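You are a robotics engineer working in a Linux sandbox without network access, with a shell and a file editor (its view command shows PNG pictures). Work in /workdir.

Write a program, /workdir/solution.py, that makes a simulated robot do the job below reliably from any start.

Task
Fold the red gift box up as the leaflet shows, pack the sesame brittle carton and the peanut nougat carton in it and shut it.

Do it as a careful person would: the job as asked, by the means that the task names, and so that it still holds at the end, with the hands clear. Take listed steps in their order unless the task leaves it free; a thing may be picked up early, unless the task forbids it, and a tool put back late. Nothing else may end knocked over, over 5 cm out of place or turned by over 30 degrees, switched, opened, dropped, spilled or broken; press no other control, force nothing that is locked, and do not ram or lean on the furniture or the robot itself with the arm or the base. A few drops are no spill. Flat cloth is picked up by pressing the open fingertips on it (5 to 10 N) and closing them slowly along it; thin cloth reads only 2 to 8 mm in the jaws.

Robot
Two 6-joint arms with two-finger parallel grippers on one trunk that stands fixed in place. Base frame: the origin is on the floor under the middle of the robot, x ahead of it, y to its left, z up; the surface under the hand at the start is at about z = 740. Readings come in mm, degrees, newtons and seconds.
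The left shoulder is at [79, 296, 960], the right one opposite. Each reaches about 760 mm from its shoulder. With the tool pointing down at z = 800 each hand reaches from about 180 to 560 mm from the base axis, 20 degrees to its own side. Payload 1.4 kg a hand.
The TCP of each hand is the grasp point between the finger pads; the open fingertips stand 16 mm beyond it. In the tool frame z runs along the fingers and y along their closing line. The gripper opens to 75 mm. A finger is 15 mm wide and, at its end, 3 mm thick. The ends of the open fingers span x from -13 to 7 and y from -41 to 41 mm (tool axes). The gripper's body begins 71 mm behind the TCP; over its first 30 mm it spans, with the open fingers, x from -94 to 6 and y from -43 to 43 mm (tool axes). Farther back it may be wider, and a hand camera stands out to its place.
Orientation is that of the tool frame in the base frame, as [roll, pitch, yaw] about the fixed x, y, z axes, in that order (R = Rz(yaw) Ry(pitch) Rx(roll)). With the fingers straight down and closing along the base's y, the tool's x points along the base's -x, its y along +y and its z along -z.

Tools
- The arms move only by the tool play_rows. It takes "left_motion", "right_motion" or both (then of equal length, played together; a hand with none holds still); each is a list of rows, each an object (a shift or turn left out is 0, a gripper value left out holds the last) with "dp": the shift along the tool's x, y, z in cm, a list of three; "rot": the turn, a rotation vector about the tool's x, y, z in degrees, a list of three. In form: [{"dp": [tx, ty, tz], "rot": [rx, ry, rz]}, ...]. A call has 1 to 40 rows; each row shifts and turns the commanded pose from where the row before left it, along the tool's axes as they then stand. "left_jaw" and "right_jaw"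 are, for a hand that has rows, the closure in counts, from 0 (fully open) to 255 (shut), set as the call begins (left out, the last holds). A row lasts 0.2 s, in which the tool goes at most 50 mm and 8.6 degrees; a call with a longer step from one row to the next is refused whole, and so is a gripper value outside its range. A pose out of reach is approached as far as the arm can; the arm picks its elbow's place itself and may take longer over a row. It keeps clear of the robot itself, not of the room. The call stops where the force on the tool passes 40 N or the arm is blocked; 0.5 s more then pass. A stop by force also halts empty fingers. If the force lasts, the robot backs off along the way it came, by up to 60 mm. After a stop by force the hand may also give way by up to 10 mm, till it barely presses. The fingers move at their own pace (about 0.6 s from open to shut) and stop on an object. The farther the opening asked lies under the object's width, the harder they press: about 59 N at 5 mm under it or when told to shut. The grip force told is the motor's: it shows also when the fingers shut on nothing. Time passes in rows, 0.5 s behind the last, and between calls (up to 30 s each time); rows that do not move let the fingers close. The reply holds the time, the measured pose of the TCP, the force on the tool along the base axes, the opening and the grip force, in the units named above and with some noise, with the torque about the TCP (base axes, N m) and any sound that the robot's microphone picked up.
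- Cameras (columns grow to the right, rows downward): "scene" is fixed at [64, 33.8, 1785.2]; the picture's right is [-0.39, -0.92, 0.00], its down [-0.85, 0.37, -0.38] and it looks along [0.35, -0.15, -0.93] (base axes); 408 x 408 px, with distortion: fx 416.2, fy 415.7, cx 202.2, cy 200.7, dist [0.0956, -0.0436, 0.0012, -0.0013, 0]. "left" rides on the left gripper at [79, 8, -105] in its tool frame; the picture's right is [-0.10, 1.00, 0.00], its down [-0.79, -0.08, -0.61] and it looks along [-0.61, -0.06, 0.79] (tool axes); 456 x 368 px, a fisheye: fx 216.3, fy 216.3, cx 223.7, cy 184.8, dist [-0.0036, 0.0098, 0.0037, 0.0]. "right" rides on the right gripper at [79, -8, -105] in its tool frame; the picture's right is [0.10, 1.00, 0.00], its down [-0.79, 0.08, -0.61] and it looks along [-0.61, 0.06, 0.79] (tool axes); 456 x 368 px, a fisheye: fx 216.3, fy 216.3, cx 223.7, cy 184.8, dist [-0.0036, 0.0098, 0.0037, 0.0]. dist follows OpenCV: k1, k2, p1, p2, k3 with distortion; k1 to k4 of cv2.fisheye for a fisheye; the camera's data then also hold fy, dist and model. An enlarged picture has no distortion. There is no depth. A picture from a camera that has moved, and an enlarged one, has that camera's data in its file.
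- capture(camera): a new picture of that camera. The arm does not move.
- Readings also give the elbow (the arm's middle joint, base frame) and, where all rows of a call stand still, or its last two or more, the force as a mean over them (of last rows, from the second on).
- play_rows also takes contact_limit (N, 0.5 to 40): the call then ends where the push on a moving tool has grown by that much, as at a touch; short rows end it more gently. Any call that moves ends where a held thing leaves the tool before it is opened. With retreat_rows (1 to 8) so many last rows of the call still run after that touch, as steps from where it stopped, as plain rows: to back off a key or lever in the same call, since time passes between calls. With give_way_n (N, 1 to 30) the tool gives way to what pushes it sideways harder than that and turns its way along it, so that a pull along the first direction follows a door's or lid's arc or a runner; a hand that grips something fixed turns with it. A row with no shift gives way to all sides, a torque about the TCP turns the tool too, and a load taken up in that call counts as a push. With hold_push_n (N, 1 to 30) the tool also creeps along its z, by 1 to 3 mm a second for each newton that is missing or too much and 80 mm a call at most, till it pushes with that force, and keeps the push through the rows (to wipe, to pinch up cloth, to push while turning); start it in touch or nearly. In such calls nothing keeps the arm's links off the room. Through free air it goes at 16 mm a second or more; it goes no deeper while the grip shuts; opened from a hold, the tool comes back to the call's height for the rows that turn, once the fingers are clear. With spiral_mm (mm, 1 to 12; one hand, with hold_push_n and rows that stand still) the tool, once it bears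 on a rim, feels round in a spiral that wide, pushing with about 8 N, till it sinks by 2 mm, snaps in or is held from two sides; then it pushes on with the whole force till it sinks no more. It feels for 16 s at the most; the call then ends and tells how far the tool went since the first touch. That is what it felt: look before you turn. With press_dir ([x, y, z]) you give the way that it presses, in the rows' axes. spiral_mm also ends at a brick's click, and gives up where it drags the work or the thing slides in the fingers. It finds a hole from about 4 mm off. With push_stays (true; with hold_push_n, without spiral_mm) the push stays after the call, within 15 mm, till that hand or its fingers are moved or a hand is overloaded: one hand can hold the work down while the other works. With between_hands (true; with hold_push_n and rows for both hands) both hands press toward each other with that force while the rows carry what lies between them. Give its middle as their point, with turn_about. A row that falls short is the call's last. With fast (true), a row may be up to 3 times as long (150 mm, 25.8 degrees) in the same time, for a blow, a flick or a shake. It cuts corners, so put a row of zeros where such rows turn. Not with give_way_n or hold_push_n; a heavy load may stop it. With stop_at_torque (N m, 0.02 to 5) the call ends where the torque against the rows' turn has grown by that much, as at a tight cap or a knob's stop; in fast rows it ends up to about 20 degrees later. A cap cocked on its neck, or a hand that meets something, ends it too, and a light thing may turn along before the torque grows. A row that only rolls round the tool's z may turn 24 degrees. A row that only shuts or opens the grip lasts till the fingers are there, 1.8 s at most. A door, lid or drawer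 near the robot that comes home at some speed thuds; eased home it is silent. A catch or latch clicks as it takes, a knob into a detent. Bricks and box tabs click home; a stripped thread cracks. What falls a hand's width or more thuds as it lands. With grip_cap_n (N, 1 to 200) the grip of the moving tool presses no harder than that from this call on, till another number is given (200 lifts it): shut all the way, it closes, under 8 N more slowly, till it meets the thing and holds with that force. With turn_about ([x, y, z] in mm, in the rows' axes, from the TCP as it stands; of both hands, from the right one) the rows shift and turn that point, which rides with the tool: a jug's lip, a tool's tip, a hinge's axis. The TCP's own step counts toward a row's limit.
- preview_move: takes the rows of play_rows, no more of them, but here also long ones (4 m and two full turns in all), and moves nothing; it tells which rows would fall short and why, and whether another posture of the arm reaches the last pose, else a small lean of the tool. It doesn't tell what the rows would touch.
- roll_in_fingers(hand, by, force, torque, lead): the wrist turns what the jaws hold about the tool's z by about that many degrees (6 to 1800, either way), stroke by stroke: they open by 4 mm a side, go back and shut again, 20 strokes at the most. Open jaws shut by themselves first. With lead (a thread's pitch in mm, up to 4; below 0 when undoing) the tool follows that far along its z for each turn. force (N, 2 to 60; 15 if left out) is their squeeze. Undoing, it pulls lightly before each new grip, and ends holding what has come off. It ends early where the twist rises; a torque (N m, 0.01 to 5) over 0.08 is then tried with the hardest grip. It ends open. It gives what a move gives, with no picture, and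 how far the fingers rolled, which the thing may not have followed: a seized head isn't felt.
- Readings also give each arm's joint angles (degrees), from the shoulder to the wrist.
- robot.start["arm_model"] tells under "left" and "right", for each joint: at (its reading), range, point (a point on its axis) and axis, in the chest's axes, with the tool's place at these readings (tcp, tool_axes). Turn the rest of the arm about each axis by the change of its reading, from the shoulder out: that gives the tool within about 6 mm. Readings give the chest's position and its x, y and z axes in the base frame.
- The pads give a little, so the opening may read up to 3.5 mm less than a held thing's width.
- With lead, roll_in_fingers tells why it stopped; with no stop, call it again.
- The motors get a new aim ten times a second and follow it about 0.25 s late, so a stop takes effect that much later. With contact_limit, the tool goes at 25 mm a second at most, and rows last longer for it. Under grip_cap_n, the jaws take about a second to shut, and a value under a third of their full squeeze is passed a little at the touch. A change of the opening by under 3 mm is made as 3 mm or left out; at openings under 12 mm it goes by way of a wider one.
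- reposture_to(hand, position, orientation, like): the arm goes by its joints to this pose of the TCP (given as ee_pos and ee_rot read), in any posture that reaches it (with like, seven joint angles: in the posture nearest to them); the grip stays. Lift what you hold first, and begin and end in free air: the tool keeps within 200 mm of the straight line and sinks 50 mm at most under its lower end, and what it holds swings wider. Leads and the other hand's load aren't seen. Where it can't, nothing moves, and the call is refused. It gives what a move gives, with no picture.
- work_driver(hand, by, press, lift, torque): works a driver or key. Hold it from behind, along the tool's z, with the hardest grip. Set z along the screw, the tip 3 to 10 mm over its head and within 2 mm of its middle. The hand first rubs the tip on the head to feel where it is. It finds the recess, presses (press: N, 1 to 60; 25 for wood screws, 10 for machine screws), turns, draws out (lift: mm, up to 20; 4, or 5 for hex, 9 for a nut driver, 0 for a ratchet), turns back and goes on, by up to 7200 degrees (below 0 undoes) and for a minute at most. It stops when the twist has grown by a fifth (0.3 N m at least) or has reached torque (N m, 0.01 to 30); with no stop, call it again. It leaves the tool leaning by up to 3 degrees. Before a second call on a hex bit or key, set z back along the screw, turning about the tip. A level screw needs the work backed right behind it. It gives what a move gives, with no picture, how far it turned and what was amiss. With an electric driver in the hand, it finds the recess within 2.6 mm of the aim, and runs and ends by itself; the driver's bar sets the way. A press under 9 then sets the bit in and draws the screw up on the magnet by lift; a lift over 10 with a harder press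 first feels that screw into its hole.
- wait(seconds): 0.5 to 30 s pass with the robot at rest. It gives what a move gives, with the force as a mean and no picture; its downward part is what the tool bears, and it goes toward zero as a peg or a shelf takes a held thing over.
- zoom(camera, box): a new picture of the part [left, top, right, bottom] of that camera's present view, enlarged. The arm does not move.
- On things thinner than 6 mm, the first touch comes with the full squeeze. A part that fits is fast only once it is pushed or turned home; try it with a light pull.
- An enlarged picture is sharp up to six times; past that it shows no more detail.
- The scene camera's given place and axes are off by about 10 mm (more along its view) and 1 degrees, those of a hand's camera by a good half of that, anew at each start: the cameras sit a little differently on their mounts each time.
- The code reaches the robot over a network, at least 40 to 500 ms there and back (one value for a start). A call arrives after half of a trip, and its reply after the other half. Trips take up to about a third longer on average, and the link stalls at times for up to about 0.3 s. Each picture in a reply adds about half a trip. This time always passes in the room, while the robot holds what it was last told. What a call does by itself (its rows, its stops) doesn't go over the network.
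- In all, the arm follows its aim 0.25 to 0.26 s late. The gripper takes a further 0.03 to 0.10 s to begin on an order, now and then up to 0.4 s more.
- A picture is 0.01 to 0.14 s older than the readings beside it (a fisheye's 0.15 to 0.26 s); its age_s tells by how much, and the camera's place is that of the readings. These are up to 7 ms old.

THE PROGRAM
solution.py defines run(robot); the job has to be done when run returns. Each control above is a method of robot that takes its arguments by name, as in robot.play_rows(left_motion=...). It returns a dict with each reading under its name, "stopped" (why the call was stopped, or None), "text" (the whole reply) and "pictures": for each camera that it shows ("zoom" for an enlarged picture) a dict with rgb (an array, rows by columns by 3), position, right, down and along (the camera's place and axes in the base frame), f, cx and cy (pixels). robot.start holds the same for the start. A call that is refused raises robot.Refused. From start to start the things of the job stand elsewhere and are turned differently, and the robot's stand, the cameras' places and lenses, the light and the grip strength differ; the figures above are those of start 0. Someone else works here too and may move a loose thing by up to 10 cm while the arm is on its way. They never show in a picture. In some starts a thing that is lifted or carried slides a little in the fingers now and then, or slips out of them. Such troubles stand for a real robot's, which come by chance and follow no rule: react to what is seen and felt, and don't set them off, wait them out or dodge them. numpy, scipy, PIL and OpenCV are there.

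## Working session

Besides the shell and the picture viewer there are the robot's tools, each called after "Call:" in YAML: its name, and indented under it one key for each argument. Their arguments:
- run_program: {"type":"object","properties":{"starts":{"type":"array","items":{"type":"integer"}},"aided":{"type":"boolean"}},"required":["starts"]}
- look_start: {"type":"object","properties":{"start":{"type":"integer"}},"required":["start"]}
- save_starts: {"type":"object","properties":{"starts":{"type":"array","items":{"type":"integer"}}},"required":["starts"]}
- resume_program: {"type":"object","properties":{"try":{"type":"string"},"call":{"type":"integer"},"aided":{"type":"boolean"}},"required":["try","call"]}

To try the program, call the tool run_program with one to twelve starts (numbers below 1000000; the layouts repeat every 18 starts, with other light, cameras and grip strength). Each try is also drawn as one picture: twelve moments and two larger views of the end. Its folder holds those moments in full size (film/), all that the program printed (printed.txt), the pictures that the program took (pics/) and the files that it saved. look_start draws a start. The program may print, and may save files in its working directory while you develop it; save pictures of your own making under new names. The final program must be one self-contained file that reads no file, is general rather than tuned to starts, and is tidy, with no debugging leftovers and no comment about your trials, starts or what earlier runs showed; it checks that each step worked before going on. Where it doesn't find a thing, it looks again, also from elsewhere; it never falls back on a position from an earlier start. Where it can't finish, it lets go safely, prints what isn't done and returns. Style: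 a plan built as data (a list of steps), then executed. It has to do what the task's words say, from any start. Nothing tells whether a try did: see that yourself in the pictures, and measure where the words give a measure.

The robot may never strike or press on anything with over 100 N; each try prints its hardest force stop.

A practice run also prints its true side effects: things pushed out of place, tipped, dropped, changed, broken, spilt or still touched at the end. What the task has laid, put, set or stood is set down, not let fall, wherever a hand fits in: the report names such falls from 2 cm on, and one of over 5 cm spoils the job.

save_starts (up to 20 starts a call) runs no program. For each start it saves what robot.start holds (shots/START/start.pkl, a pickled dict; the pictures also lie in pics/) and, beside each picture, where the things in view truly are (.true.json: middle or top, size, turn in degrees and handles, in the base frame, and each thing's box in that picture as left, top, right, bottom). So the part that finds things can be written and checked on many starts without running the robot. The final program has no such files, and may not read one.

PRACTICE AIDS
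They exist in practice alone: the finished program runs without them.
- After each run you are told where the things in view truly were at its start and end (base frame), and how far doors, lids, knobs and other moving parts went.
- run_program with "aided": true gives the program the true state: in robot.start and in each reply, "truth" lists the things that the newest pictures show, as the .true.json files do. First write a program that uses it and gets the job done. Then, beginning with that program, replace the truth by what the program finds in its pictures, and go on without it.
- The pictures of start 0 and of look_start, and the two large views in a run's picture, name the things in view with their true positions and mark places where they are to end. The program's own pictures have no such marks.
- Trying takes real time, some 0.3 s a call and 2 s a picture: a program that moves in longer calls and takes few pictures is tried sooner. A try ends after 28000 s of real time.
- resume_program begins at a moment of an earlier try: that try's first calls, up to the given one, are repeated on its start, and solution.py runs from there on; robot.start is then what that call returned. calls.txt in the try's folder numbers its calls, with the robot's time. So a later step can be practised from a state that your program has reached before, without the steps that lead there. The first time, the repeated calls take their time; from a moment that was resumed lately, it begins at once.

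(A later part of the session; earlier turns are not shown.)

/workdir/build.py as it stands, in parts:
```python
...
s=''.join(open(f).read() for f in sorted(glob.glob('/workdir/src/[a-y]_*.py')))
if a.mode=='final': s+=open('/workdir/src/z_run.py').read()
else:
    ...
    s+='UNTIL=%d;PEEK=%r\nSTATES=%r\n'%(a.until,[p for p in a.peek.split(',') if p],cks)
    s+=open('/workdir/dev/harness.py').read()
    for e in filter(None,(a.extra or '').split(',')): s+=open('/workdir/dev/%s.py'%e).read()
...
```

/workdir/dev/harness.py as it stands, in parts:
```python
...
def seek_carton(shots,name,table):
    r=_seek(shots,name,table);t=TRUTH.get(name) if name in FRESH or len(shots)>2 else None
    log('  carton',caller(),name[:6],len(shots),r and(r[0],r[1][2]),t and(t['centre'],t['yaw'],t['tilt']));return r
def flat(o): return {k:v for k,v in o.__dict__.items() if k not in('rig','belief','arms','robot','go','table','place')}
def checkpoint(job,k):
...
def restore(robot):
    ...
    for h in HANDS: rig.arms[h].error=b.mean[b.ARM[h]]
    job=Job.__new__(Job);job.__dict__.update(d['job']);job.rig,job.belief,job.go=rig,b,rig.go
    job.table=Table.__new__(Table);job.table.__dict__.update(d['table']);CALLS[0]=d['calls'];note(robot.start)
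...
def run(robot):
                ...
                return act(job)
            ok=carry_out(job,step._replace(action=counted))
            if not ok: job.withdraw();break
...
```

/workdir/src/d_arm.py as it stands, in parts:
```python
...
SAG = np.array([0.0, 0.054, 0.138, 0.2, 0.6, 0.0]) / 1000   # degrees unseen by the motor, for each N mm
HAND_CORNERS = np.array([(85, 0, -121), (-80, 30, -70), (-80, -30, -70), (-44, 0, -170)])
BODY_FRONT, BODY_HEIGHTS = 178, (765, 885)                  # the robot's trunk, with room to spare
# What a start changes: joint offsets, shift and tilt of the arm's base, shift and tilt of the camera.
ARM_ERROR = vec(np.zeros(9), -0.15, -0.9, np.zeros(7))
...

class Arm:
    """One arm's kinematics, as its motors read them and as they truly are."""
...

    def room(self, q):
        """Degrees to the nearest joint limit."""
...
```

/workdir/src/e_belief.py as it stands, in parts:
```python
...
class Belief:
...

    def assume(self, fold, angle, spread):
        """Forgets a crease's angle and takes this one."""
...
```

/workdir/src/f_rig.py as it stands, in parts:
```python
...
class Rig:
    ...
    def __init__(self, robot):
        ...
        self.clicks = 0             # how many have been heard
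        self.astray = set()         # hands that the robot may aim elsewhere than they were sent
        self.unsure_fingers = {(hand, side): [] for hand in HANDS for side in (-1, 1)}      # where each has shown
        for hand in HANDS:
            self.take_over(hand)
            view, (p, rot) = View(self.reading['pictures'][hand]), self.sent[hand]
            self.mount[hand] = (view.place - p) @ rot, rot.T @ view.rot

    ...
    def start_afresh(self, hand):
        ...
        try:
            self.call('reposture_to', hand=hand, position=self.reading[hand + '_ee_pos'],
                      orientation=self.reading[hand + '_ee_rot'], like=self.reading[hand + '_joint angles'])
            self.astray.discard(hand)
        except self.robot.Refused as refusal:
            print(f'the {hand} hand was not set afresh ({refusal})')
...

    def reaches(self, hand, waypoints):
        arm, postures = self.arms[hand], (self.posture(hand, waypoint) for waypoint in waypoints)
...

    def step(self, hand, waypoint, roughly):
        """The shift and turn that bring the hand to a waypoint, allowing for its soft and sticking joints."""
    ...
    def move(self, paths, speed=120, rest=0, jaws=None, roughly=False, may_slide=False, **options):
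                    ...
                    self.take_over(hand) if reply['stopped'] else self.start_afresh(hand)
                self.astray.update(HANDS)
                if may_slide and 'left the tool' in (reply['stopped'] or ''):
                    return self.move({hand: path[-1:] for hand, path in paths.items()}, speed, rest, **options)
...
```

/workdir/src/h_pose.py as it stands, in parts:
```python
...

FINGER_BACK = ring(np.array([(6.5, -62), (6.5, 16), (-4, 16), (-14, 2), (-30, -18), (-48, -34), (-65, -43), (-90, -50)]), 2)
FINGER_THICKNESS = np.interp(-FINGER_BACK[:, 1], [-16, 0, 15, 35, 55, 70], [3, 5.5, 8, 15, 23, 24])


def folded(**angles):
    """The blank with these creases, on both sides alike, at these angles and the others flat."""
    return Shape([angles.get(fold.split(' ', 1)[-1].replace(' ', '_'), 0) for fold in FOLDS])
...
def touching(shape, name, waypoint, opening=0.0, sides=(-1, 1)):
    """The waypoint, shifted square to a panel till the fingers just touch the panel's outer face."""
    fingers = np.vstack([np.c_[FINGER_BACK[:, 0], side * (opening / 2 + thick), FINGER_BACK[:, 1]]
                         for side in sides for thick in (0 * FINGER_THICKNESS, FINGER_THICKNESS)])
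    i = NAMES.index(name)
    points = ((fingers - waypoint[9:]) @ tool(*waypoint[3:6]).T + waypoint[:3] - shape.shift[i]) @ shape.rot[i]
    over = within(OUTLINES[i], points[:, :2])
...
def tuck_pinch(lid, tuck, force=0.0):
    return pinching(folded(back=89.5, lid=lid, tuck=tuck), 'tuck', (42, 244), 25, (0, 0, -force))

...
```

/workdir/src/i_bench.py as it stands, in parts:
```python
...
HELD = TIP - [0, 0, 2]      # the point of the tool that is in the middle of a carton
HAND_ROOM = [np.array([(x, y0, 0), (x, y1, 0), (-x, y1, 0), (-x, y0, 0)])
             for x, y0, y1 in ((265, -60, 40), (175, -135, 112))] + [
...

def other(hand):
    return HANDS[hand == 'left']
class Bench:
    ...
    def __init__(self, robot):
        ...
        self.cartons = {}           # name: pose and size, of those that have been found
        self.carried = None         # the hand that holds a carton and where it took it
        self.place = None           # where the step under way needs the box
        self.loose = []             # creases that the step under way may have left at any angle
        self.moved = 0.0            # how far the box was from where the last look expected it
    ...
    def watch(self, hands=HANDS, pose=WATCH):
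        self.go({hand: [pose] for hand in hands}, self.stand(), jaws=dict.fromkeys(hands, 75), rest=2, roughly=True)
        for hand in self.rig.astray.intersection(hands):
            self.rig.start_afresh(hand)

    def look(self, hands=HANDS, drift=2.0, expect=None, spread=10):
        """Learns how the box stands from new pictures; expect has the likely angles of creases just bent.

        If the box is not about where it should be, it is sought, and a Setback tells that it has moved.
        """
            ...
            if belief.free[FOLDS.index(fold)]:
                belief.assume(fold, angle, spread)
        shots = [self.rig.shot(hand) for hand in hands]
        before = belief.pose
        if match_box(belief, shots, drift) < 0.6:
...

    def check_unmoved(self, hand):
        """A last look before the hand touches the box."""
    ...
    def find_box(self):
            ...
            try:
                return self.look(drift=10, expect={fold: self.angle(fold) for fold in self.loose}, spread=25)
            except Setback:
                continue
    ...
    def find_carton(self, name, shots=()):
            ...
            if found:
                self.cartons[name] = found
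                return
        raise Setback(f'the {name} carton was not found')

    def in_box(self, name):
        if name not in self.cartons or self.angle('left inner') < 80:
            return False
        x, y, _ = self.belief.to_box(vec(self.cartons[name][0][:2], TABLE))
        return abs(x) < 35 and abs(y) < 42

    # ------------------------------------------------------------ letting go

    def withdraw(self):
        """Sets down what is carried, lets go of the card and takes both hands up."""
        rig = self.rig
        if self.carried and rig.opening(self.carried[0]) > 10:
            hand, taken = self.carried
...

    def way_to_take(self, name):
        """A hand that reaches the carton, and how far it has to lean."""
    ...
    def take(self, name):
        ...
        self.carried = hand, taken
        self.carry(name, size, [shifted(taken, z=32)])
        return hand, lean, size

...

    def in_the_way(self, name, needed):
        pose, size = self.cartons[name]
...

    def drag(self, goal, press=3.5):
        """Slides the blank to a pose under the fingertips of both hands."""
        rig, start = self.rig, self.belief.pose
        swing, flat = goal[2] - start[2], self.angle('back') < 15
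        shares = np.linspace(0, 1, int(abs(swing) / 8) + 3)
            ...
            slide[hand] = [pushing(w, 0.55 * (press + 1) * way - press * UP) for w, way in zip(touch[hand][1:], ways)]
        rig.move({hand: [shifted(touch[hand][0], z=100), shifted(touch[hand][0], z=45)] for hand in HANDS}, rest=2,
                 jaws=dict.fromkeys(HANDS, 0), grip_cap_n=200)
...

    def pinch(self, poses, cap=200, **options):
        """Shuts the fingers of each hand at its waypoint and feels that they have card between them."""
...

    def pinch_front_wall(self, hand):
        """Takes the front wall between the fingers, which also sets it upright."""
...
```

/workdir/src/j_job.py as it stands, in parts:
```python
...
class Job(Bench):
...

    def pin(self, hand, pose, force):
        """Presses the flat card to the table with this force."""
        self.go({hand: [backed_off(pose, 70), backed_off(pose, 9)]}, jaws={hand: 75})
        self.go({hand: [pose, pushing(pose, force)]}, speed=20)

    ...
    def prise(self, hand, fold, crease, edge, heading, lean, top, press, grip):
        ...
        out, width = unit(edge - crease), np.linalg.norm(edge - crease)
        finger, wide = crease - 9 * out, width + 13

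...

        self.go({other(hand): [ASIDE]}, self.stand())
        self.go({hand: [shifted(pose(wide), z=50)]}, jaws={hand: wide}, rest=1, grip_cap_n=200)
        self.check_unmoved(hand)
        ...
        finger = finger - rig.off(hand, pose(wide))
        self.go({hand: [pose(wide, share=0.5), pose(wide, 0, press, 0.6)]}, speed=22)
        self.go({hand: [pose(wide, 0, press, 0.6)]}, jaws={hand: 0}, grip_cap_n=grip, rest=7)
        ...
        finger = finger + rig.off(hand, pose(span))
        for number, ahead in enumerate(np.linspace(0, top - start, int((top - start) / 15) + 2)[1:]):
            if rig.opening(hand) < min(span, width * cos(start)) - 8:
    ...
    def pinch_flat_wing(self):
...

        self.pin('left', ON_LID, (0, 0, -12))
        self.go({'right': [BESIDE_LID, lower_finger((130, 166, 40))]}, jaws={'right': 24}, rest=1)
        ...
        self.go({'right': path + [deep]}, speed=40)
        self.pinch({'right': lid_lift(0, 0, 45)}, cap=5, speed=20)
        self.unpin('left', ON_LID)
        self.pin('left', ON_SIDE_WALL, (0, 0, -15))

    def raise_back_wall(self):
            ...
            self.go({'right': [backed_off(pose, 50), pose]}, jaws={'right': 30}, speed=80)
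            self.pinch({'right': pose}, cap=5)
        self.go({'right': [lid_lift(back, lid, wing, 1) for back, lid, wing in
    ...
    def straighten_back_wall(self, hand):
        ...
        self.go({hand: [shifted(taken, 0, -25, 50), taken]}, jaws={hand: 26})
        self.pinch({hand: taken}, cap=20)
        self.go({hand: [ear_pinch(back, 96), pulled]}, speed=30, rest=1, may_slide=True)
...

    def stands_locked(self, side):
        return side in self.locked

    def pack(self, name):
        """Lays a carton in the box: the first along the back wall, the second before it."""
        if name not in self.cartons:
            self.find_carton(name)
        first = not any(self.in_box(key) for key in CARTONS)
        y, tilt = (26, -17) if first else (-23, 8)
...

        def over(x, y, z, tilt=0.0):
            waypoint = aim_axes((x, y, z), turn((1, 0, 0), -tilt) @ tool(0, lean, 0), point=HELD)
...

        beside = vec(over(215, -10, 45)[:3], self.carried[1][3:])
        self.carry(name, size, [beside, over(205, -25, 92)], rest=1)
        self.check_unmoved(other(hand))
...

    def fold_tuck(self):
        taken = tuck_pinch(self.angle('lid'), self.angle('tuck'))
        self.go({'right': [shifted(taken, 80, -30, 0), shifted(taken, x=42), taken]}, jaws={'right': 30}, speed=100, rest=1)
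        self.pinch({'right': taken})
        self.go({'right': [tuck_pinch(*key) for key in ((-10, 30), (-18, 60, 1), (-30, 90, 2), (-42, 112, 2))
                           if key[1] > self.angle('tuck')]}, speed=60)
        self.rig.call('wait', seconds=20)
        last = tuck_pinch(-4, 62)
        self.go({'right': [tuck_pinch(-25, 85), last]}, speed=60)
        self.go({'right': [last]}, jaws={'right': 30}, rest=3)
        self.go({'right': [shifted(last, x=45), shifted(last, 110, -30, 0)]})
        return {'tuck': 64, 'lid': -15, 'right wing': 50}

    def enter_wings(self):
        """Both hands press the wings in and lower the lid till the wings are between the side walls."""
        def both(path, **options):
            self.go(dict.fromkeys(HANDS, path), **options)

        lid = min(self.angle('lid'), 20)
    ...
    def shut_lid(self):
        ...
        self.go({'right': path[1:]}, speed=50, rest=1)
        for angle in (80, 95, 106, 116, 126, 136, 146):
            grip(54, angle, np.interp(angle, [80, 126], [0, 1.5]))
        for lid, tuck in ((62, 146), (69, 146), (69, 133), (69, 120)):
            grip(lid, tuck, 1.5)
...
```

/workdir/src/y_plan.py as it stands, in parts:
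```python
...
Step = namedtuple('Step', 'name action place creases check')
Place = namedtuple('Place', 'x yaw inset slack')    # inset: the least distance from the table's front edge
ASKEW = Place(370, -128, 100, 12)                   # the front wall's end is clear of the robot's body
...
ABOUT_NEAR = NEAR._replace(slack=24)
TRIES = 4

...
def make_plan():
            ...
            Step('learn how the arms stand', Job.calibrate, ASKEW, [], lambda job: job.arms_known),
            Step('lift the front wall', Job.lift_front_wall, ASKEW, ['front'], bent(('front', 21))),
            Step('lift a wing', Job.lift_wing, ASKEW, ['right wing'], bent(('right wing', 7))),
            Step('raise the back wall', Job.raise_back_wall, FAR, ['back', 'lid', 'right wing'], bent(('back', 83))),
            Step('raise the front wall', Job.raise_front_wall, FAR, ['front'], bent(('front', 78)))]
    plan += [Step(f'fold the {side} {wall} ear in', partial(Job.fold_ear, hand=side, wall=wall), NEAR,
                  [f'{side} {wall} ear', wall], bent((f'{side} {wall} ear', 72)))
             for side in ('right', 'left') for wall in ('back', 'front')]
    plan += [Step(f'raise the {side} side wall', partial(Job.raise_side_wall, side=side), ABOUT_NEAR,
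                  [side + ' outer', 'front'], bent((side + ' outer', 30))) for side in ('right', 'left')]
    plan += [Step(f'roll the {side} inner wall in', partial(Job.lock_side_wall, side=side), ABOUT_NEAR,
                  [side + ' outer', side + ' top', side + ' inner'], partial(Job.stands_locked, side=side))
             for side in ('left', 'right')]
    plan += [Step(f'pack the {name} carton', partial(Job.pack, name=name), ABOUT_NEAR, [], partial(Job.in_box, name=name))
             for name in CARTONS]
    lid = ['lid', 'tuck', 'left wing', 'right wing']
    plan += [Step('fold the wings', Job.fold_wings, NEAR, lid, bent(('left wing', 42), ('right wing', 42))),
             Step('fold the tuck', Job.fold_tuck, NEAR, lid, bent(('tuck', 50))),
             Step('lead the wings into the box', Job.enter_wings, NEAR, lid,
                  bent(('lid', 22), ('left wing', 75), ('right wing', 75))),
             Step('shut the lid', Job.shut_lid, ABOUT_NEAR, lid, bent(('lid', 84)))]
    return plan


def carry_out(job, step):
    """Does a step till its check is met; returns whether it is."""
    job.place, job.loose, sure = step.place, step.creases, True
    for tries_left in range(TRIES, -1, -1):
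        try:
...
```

```bash
cd /workdir; rm -rf src_v3; cp -r src src_v3; cat > /tmp/e1.py <<'EOF'
from sub import *
# ---- arm: body model
between('d_arm.py','HAND_CORNERS =','# What a start changes','''FINGER_BACK = ring(np.array([(6.5, -62), (6.5, 16), (-4, 16), (-14, 2), (-30, -18), (-48, -34), (-65, -43), (-90, -50)]), 2)
FINGER_THICKNESS = np.interp(-FINGER_BACK[:, 1], [-16, 0, 15, 35, 55, 70], [3, 5.5, 8, 15, 23, 24])
HOUSING = np.array([(85, 0, -121, 22), *product([-44], [0], (-110, -150, -190), [20]),     # balls: x, y, z and radius
                    *product((-88, -44, 1), (-37, 0, 37), (-68, -95), [0])])
TRUNK_FRONT, TRUNK_HEIGHTS = 157, (790, 858)                # the part of the robot that stands out toward the table
''')
sub('d_arm.py','''class Arm:''','''def fingers(opening, sides=(-1, 1)):
    """Points all round the fingers, in the tool frame."""
    return np.vstack([np.c_[FINGER_BACK[:, 0], side * (opening / 2 + thick), FINGER_BACK[:, 1]]
                      for side in sides for thick in (0 * FINGER_THICKNESS, FINGER_THICKNESS)])


class Arm:''')
between('d_arm.py','    def room(self, q):',None,'''    def ease(self, q, opening):
        """How far a posture keeps from the joints' limits, a straight elbow and the trunk; below 0 it is too near."""
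        p, rot, _, _ = self.chain(q)
        balls = np.vstack([HOUSING, np.pad(fingers(opening), ((0, 0), (0, 1)))])
        x, _, z = (p + balls[:, :3] @ rot.T).T
        outside = np.c_[x - TRUNK_FRONT, np.maximum(TRUNK_HEIGHTS[0] - z, z - TRUNK_HEIGHTS[1])]
        gap = (np.linalg.norm(np.maximum(outside, 0), axis=1) - balls[:, 3]).min()
        return min(np.minimum(q - self.limits[:, 0], self.limits[:, 1] - q).min() - 4, (q[2] - 35) / 2, (gap - 18) / 2)


''')
between('h_pose.py','FINGER_BACK = ring','def folded','\n')
sub('h_pose.py','''    fingers = np.vstack([np.c_[FINGER_BACK[:, 0], side * (opening / 2 + thick), FINGER_BACK[:, 1]]
                         for side in sides for thick in (0 * FINGER_THICKNESS, FINGER_THICKNESS)])
''','')
sub('h_pose.py','((fingers - waypoint[9:])','((fingers(opening, sides) - waypoint[9:])')
# ---- rig
between('f_rig.py','    def reaches(','    def step(','''    def ease(self, hand, waypoints, opening):
        """The least ease of the arm at these waypoints."""
        postures = (self.posture(hand, waypoint) for waypoint in waypoints)
        return min(self.arms[hand].ease(q, opening) if reached else -50 for q, reached in postures)

''')
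sub('f_rig.py',"        self.astray = set()         # hands that the robot may aim elsewhere than they were sent\n",'')
sub('f_rig.py','''        self.take_over(hand)
        try:
            self.call('reposture_to\'''','''        lead = self.lead[hand]
        self.take_over(hand)
        self.lead[hand] = lead
        try:
            self.call('reposture_to\'''')
sub('f_rig.py',"            self.astray.discard(hand)\n",'')
sub('f_rig.py',"                self.astray.update(HANDS)\n",'')
sub('i_bench.py',"for hand in self.rig.astray.intersection(hands):","for hand in hands:")
# ---- belief snapshot
sub('e_belief.py','''    def assume(self''','''    def save(self):
        return self.mean.copy(), self.cov.copy()

    def restore(self, saved):
        self.mean[:], self.cov[:] = saved

    def assume(self''')
between('i_bench.py','''        shots = [self.rig.shot(hand) for hand in hands]
        before''','    def check_unmoved','''        shots = self.shots = [self.rig.shot(hand) for hand in hands]
        before, expected = belief.pose, belief.save()
        share = match_box(belief, shots, drift)
        if share < 0.8:
            first = belief.save()
            belief.restore(expected)
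            belief.put_in_room(shots)
            belief.mean[Belief.BOX] = seek_box(shots, belief.shape, before, 110, before[2] + np.arange(-45, 46, 15))
            self.doubt_creases()
            second = match_box(belief, shots, 10)
            if max(share, second) < 0.6:
                belief.restore(expected)
                raise Setback('the box does not look as it should')
            if second < share + 0.04:
                belief.restore(first)
        self.moved = np.abs(belief.pose - before).max()
        return shots

    def doubt_creases(self):
        for fold in self.loose:
            if self.belief.free[FOLDS.index(fold)]:
                self.belief.assume(fold, self.angle(fold), 25)

''')
sub('i_bench.py',"def look(self, hands=HANDS, drift=2.0, expect=None, spread=10):","def look(self, hands=HANDS, drift=2.0, expect=None):")
sub('i_bench.py',"belief.assume(fold, angle, spread)","belief.assume(fold, angle, 10)")
sub('i_bench.py',"If the box is not about where it should be, it is sought, and a Setback tells that it has moved.","If the box is not about where and as it should be, it is sought.")
sub('i_bench.py','''            try:
                return self.look(drift=10, expect={fold: self.angle(fold) for fold in self.loose}, spread=25)''','''            self.doubt_creases()
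            try:
                return self.look(drift=10)''')
# ---- bench
between('i_bench.py','HAND_ROOM =','def other','''LEANS = (14, 26, 2, 36, -10, -22)       # with which a carton may be taken; only those above 0 fit into the box
CARRY_HEIGHT = 38


''')
sub('i_bench.py',"        self.carried = None         #","        self.packed = set()         # cartons that have been seen to lie in the box\n        self.carried = None         #")
sub('i_bench.py',"        self.place = None           # where the step under way needs the box\n","        self.shots = []             # those of the last look\n")
between('i_bench.py','''                self.cartons[name] = found
                return''','    # ------------------------------------------------------------ letting go','''                self.cartons[name] = found
                x, y, _ = self.belief.to_box(vec(found[0][:2], TABLE))
                if abs(x) < 35 and abs(y) < 42 and self.angle('left inner') > 80:
                    self.packed.add(name)
                return
        raise Setback(f'the {name} carton was not found')

    def check_cartons(self):
        """Seeks each loose carton that is lost or that the last look showed somewhere else."""
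        self.belief.put_in_room(self.shots)
        seen = {name: seek_carton(self.shots, name, self.table) for name in self.cartons.keys() - self.packed}
        for name in set(CARTONS) - self.packed:
            if name not in seen or seen[name] and np.linalg.norm((seen[name][0] - self.cartons[name][0])[:2]) > 35:
                self.find_carton(name)

''')
between('i_bench.py','    def way_to_take','''        self.go({other(hand): [ASIDE]}, self.stand())
        self.go({hand: [shifted(ASIDE, x=-30''','''    def ease_at(self, pose, hand, lean):
        """The ease with which a hand takes or leaves a carton at this pose."""
        across = pose[1] if hand == 'right' else -pose[1]
        if across > 110 or np.linalg.norm(pose[:2] - self.rig.arms[hand].points[0][:2]) > 600:
            return -50
        return self.rig.ease(hand, [self.grasp(hand, pose, height, lean) for height in (9, 50, 110)], 62)

    def ways_to_take(self, pose, hands=HANDS, leans=LEANS, least=0):
        """Each hand and lean with which a carton at this pose can be taken, the easiest first."""
        ease = {way: self.ease_at(pose, *way) for way in product(hands, leans)}
        return sorted((way for way in ease if ease[way] > least), key=lambda way: -min(ease[way], 8))

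    def ways_to_pack(self, pose, least=0):
        return self.ways_to_take(pose, ['left' if pose[1] > 0 else 'right'], [lean for lean in LEANS if lean > 0], least)

    def take(self, name, hand, lean):
        """Comes down on a carton, looking as it goes, and lifts it a little; returns its size as it lay."""
        rig, height = self.rig, 110
''')
sub('i_bench.py','''[shifted(taken, z=32)])
        return hand, lean, size''','''[shifted(taken, z=CARRY_HEIGHT - 9)])
        return size''')
between('i_bench.py','    def in_the_way','    def drag(','''    def parking(self, name, taken):
        """A hand, its lean and a free place for a carton that is off the taken cells, or None."""
        table, start = self.table, self.cartons[name][0]
        things = 1 - table.free | table.layer([points for key, (pose, size) in self.cartons.items() if key != name
                                               for points in placed(cuboid(size), pose)])
        raised = table.clearance(table.layer([points for points in placed(self.belief.shape.rings(), self.belief.pose)
                                              if points[:, 2].max() > TABLE + 25]))
        cells = np.argwhere(table.free)
        places = table.CORNER + table.CELL * cells[(cells % 2 == 0).all(1)]
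        poses = np.vstack([np.c_[places, np.full(len(places), yaw)] for yaw in (0, 30, 60, 90, 120, 150)])
        outline = np.array([(x, y) for x in np.linspace(-56, 56, 9) for y in (-20, 0, 20)])
        along = np.c_[cos(poses[:, 2]), sin(poses[:, 2])]
        points = poses[:, None, :2] + outline[:, :1] * along[:, None] + outline[:, 1:] * along[:, None, ::-1] * [-1, 1]
        from_things = (table.read(table.clearance(things), points) - 8 - 14 * (np.abs(outline[:, 0]) < 30)).min(1)
        from_box = table.read(table.clearance(taken), points).min(1) - 8
        gaps = table.read(raised, np.linspace(start[:2], poses[:, :2], 12))
        fit = (np.minimum(from_things, from_box) >= 0) & (gaps.min(0) > np.minimum(gaps[0] - 4, 65))
        merit = np.minimum(from_things, 12) + np.minimum(from_box, 24) / 2 - np.linalg.norm(poses[:, :2] - start[:2], axis=1) / 40
        ways = self.ways_to_take(start)
        for _ in range(60):
            if not fit.any():
                break
            pose = poses[np.argmax(np.where(fit, merit, -np.inf))]
            way = next((way for way in ways if self.ease_at(pose, *way) > 3), None)
            if way and self.ways_to_pack(pose, 3):
                return *way, pose
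            fit &= (np.abs(poses - pose) > 20).any(1)
        return None

    def clear(self, needed, wanted):
        """Puts the cartons off the cells that are needed now and, where there is room, off those wanted later."""
        self.check_cartons()
        for name in sorted(self.cartons.keys() - self.packed, key=lambda name: -abs(self.cartons[name][0][1])):
            pose, size = self.cartons[name]
            under = self.table.layer(placed(cuboid(size), pose))
            must_go = (under & needed).any() or not self.ways_to_pack(pose)
            parking = self.parking(name, needed | wanted) if must_go or (under & wanted).any() else None
            if must_go and not parking:
                parking = self.parking(name, needed)
                if not parking:
                    raise Setback(f'there is no room for the {name} carton')
            if parking:
                self.park(name, *parking)

    def park(self, name, hand, lean, pose):
        size, down = self.take(name, hand, lean), self.grasp(hand, pose, 9, lean)
        self.carry(name, size, [shifted(down, z=CARRY_HEIGHT - 9)])
        self.set_down(name, size, down, [shifted(down, z=100)])
        self.go({hand: [shifted(ASIDE, x=-30, z=-40)]}, self.stand())
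        self.watch()
        self.look(drift=4)

    # ------------------------------------------------------------ the box's place

    def work_pose(self, place):
        """The box's pose at a place, as far as the table has room."""
        outline = np.vstack(placed(place.shape.rings(), vec(0, 0, place.yaw)))
        farthest = self.table.back - outline[:, 0].max() - 12
        return vec(max(self.table.front + place.inset, min(place.x, farthest)), 0, place.yaw)

    def work_room(self, place, pose):
        """The cells that the box and the hands need at a place, with the box at this pose."""
        hands = [np.array([(x0, y0, 0), (x1, y0, 0), (x1, y1, 0), (x0, y1, 0)]) for x0, x1, y0, y1 in place.hand_room]
        return self.table.layer(placed(place.shape.rings() + hands, pose))

    def route(self, goal):
        """Poses by which the box gets to a goal: to its depth and square first, then sideways."""
        pose = self.belief.pose
        swing = wrap(goal[2] - pose[2])
        strokes = int(np.ceil(abs(swing) / 45)) * (abs(swing) > 12)
        turns = [vec(goal[0], pose[1], pose[2] + swing * k / strokes) for k in range(1, strokes + 1)]
        return [pose] + turns + [vec(goal[:2], pose[2] + swing)]

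    def arrange(self, places):
        """Brings the box to the first of these places and clears the room for it, and for the others if it can."""
        place, goal = places[0], self.work_pose(places[0])
        wanted = np.any([self.work_room(later, self.work_pose(later)) for later in places], 0)
        for _ in range(9):
            if (np.abs(wrap(self.belief.pose - goal)) < place.slack * vec(1, 1.5, 1 / 3)).all():
                return self.clear(self.work_room(place, self.belief.pose), wanted)
            route, rings = self.route(goal), self.belief.shape.rings()
            poses = [pose for a, b in zip(route, route[1:]) for pose in np.linspace(a, b, 12)]
            swept = self.table.layer([points for pose in poses for points in placed(rings, pose)])
            self.clear(cv2.dilate(swept, np.ones((3, 3))), wanted)
            if np.abs(self.belief.pose - route[0]).max() < 10:
                (self.drag if self.angle('left outer') + self.angle('right outer') < 15 else self.pull)(route[1])
                self.belief.mean[Belief.BOX] = route[1]
                self.watch()
                self.look(drift=10)
        raise Setback('the box did not come to its place')

    def drag_track(self, hand, goal, ahead, lean_out):
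        """The waypoints of a hand that slides the blank to a pose; it touches so far ahead and leans so much more away."""
        start, side = self.belief.pose, 1 if hand == 'left' else -1
        swing = goal[2] - start[2]
        if self.angle('back') > 15:
            spot = turn(UP, start[2]) @ vec(-178 * side, -15, 0)
        elif max(self.angle('front'), self.angle('right wing')) > 4:
            spot = turn(UP, start[2] + np.clip(wrap(-90 - swing / 2 - start[2]), -22, 22)) @ vec(-100 * side, 0, 0)
        else:
            spot = turn(UP, -swing / 2) @ vec(ahead, 92 * side, 0)
        track = []
        for t in np.linspace(0, 1, int(abs(swing) / 8) + 3):
            at = vec((start + t * (goal - start))[:2], TABLE + 0.6) + turn(UP, swing * t) @ spot
            stretch = np.linalg.norm((at - self.rig.arms[hand].points[0])[:2])
            heading, lean = 180 - 80 * side, (lean_out - np.interp(stretch, [400, 660], [0, 30]), 28 * side)
            track.append(aim(at, heading, lean, point=lowest(heading, lean)))
        return track

''')
between('i_bench.py','''        rig, start = self.rig, self.belief.pose
        swing, flat''','''        rig.move({hand: [shifted(touch[hand][0], z=100)''','''        def ease(hand, track):
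            return min(4, rig.ease(hand, [track[0], shifted(track[0], z=45), shifted(track[0], z=100), track[-1]], 75))

        rig, touch, slide = self.rig, {}, {}
        for hand in HANDS:
            tracks = [self.drag_track(hand, goal, *way) for way in ((0, 0), (25, 0), (45, 0), (45, 12), (-25, -5), (-45, -10))]
            touch[hand] = max(tracks, key=partial(ease, hand))
            ways = np.diff(touch[hand], axis=0)[:, :3]
            ways /= np.maximum(np.linalg.norm(ways, axis=1, keepdims=True), 3)
            slide[hand] = [pushing(w, 0.55 * (press + 1) * way - press * UP) for w, way in zip(touch[hand][1:], ways)]
''')
between('i_bench.py','    def pinch(self','    def pinch_front_wall','''    def pinch(self, poses, eased=None, **options):
        """Shuts the fingers of each hand at its waypoint and feels that they have card between them.

        Their first touch comes with the full squeeze; then it is eased to this force, if one is given.
        """
        self.go({hand: [pose] for hand, pose in poses.items()}, jaws=dict.fromkeys(poses, 0), rest=5, grip_cap_n=200, **options)
        for hand in poses:
            if not 0.5 < self.rig.opening(hand) < 5:
                raise Setback(f'the {hand} fingers missed the card')
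        if eased:
            self.rig.jaws(dict.fromkeys(poses, 0), grip_cap_n=eased)

''')
# ---- job
sub('j_job.py','cap=5, speed=20)','eased=6, speed=20)')
sub('j_job.py',"self.pinch({'right': pose}, cap=5)","self.pinch({'right': pose}, eased=6)")
sub('j_job.py',"self.pinch({hand: taken}, cap=20)","self.pinch({hand: taken}, eased=20)")
sub('j_job.py',"def pin(self, hand, pose, force):","def pin(self, hand, pose, force=19):")
sub('j_job.py',"[pose, pushing(pose, force)]}, speed=20)","[pose, pushing(pose, -force * UP)]}, speed=20)")
sub('j_job.py',", (0, 0, -15))",")",0)
sub('j_job.py',"ON_LID, (0, 0, -12))","ON_LID, 12)")
sub('j_job.py',"finger, wide = crease - 9 * out, width + 13","finger, wide = crease - 11 * out, width + 16")
between('j_job.py','''        self.go({hand: [pose(wide, share=0.5)''','''        for number, ahead in''','''        self.go({hand: [pose(wide, share=0.5), pose(wide, 0, 7, 0.4)]}, speed=22)
        span = width * cos(start) - 2
        self.go({hand: [pose(wide, 0, 7, 0.4)]}, jaws={hand: span}, rest=3)
        finger = finger + rig.off(hand, pose(span))
        self.go({hand: [pose(span, 0, press, 0.75)]}, speed=40)
        self.go({hand: [pose(span, 0, press, 0.75)]}, jaws={hand: 0}, grip_cap_n=grip, rest=5)
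''')
between('j_job.py','''        if name not in self.cartons:
            self.find_carton(name)
        first''','''        def over(x''','''        if name in self.packed:
            return
        y, tilt = (-23, 8) if self.packed else (26, -17)
        hand, lean = self.ways_to_pack(self.cartons[name][0])[0]
        size = self.take(name, hand, lean)

''')
sub('j_job.py','''        beside = vec(over(215, -10, 45)[:3], self.carried[1][3:])
        self.carry(name, size, [beside, over(205, -25, 92)], rest=1)''','''        lay = self.carried[1]
        out, behind, _ = self.belief.to_box(lay[:3])
        path = [over(215, behind - 40, CARRY_HEIGHT)] * int(abs(out) < 200 and behind > 80) + [over(215, -10, 45)]
        self.carry(name, size, [vec(waypoint[:3], lay[3:]) for waypoint in path] + [over(205, -25, 92)], rest=1)''')
between('j_job.py','    def fold_tuck','    def enter_wings','''    def fold_tuck(self):
        """The left hand holds the box while the right one leans the lid back and bends the tuck well past square."""
        self.pinch_front_wall('left')
        self.look(['right'], drift=4)
        taken = tuck_pinch(self.angle('lid'), self.angle('tuck'))
        self.go({'right': [shifted(taken, 80, -30, 0), shifted(taken, x=42), taken]}, jaws={'right': 30}, speed=100, rest=1)
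        self.pinch({'right': taken})
        self.go({'right': [tuck_pinch(*key) for key in ((-10, 30), (-18, 60, 1), (-30, 90, 2), (-42, 112, 2), (-55, 129, 3))
                           if key[1] > self.angle('tuck')]}, speed=60)
        self.rig.call('wait', seconds=25)
        last = tuck_pinch(-2, 68)
        self.go({'right': [tuck_pinch(-28, 92), last]}, speed=60)
        self.go({'right': [last]}, jaws={'right': 30}, rest=3)
        self.go({'right': [shifted(last, x=45), shifted(last, 110, -30, 0)]})
        self.free_front_wall('left')
        return {'tuck': 70, 'lid': -17, 'right wing': 50}

''')
sub('h_pose.py',"'tuck', (42, 244), 25,","'tuck', (42, 244), 55,")
sub('j_job.py',"for angle in (80, 95, 106, 116, 126, 136, 146):","for angle in (84, 96, 106, 116, 126, 136):")
sub('j_job.py',"((62, 146), (69, 146), (69, 133), (69, 120))","((62, 136), (69, 136), (69, 120))")
# ---- plan
between('y_plan.py','Place = namedtuple','TRIES =','''# Where the box is to stand, at least inset from the table's front edge; its shape there, and where the hands come low.
Place = namedtuple('Place', 'x yaw inset slack shape hand_room')
ROUND_THE_BOX = [(-170, 170, -125, 112)]
ASKEW = Place(370, -128, 100, 17, folded(), [(-60, 10, -135, -100), (110, 145, 150, 200)])
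FOR_BACK_WALL = Place(390, -90, 62, 14, folded(), [(0, 230, 100, 230)])
FOR_FRONT_WALL = Place(390, -90, 62, 14, folded(back=88), [(0, 100, -135, -100)])
FOR_EARS = Place(352, -90, 62, 13, folded(back=88, front=88), ROUND_THE_BOX)
FOR_SIDE_WALLS = FOR_EARS._replace(slack=24, hand_room=[(-245, 245, -60, 40)])
FOR_LID = Place(352, -90, 62, 13, folded(back=88, front=88, outer=88), ROUND_THE_BOX)
ROUGHLY = FOR_LID._replace(slack=24)
''')
sub('y_plan.py','TRIES = 4','TRIES = 5')
between('y_plan.py',"            Step('lift the front wall'",None,'''            Step('lift a wing', Job.lift_wing, ASKEW, ['right wing'], bent(('right wing', 7))),
            Step('lift the front wall', Job.lift_front_wall, ASKEW, ['front'], bent(('front', 18))),
            Step('raise the back wall', Job.raise_back_wall, FOR_BACK_WALL, ['back', 'lid', 'right wing'], bent(('back', 83))),
            Step('raise the front wall', Job.raise_front_wall, FOR_FRONT_WALL, ['front'], bent(('front', 78)))]
    plan += [Step(f'fold the {side} {wall} ear in', partial(Job.fold_ear, hand=side, wall=wall), FOR_EARS,
                  [f'{side} {wall} ear', wall], bent((f'{side} {wall} ear', 72)))
             for side in ('right', 'left') for wall in ('back', 'front')]
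    plan += [Step(f'raise the {side} side wall', partial(Job.raise_side_wall, side=side), FOR_SIDE_WALLS,
                  [side + ' outer', 'front'], bent((side + ' outer', 30))) for side in ('right', 'left')]
    plan += [Step(f'roll the {side} inner wall in', partial(Job.lock_side_wall, side=side), ROUGHLY,
                  [side + ' outer', side + ' top', side + ' inner'], lambda job, side=side: side in job.locked)
             for side in ('left', 'right')]
    plan += [Step(f'pack the {name} carton', partial(Job.pack, name=name), ROUGHLY, [], lambda job, name=name: name in job.packed)
             for name in CARTONS]
    lid = ['lid', 'tuck', 'left wing', 'right wing']
    plan += [Step('fold the wings', Job.fold_wings, FOR_LID, lid, bent(('left wing', 42), ('right wing', 42))),
             Step('fold the tuck', Job.fold_tuck, FOR_LID, lid, bent(('tuck', 60))),
             Step('lead the wings into the box', Job.enter_wings, FOR_LID, lid,
                  bent(('lid', 22), ('left wing', 75), ('right wing', 75))),
             Step('shut the lid', Job.shut_lid, ROUGHLY, lid, bent(('lid', 84)))]
    return plan


def carry_out(job, step, later):
    """Does a step till its check is met, and returns whether it is; later are the steps that follow."""
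    job.loose, sure = step.creases, True
    for tries_left in range(TRIES, -1, -1):
        try:
            if job.table and not sure:
                job.find_box()
            sure = False
            if step.check(job) or not tries_left:
                break
            if step.place:
                job.arrange([each.place for each in [step] + later])
            expected = step.action(job)
            job.watch()
            job.look(drift=4, expect=expected)
            sure = True
        except Setback as setback:
            print(f'{step.name}: {setback}')
            job.withdraw()
    return step.check(job)


''')
sub('j_job.py','''    def stands_locked(self, side):
        return side in self.locked

''','')
sub('z_run.py','carry_out(job, step)','carry_out(job, step, plan[number + 1:])')
sub('dev/harness.py',"ok=carry_out(job,step._replace(action=counted))","ok=carry_out(job,step._replace(action=counted),plan[k+1:])")
sub('dev/harness.py',"'table','place')}","'table','place','shots')}")
sub('dev/harness.py',"job.rig,job.belief,job.go=rig,b,rig.go","job.rig,job.belief,job.go=rig,b,rig.go;job.shots=[];job.__dict__.setdefault('packed',set(CARTONS[:max(0,d['step']-14)]))")
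sub('dev/harness.py',"if name in FRESH or len(shots)>2 else None\n    log(","if name in FRESH or len(shots)>2 else None\n    if 'check_cartons'in caller()[:14] and not(r and t and np.linalg.norm(r[0][:2]-t['centre'][:2])>25): return r\n    log(")
EOF
python3 /tmp/e1.py && python3 build.py final && cat dev/ot.py && grep -n "place" dev/dry.py | cut -c1-150
```

```text
import glob,json,pickle,sys,time
sys.path.insert(0,'/workdir')
from mont import mont
exec(''.join(open(f).read() for f in sorted(glob.glob('/workdir/src/[a-y]_*.py'))))
np.set_printoptions(precision=2,suppress=True,linewidth=200)
def load(f):
    j=json.load(open(f[:-3]+'json'));j['rgb']=cv2.imread(f)[...,::-1].copy();return j
44:                goal=vec(min(st.place.x,x+26*(st.place.yaw<-100)) if b.angle('back')<9 else st.place.x,y,st.place.yaw);goal[0]=max(goal[0],x-100+st
```

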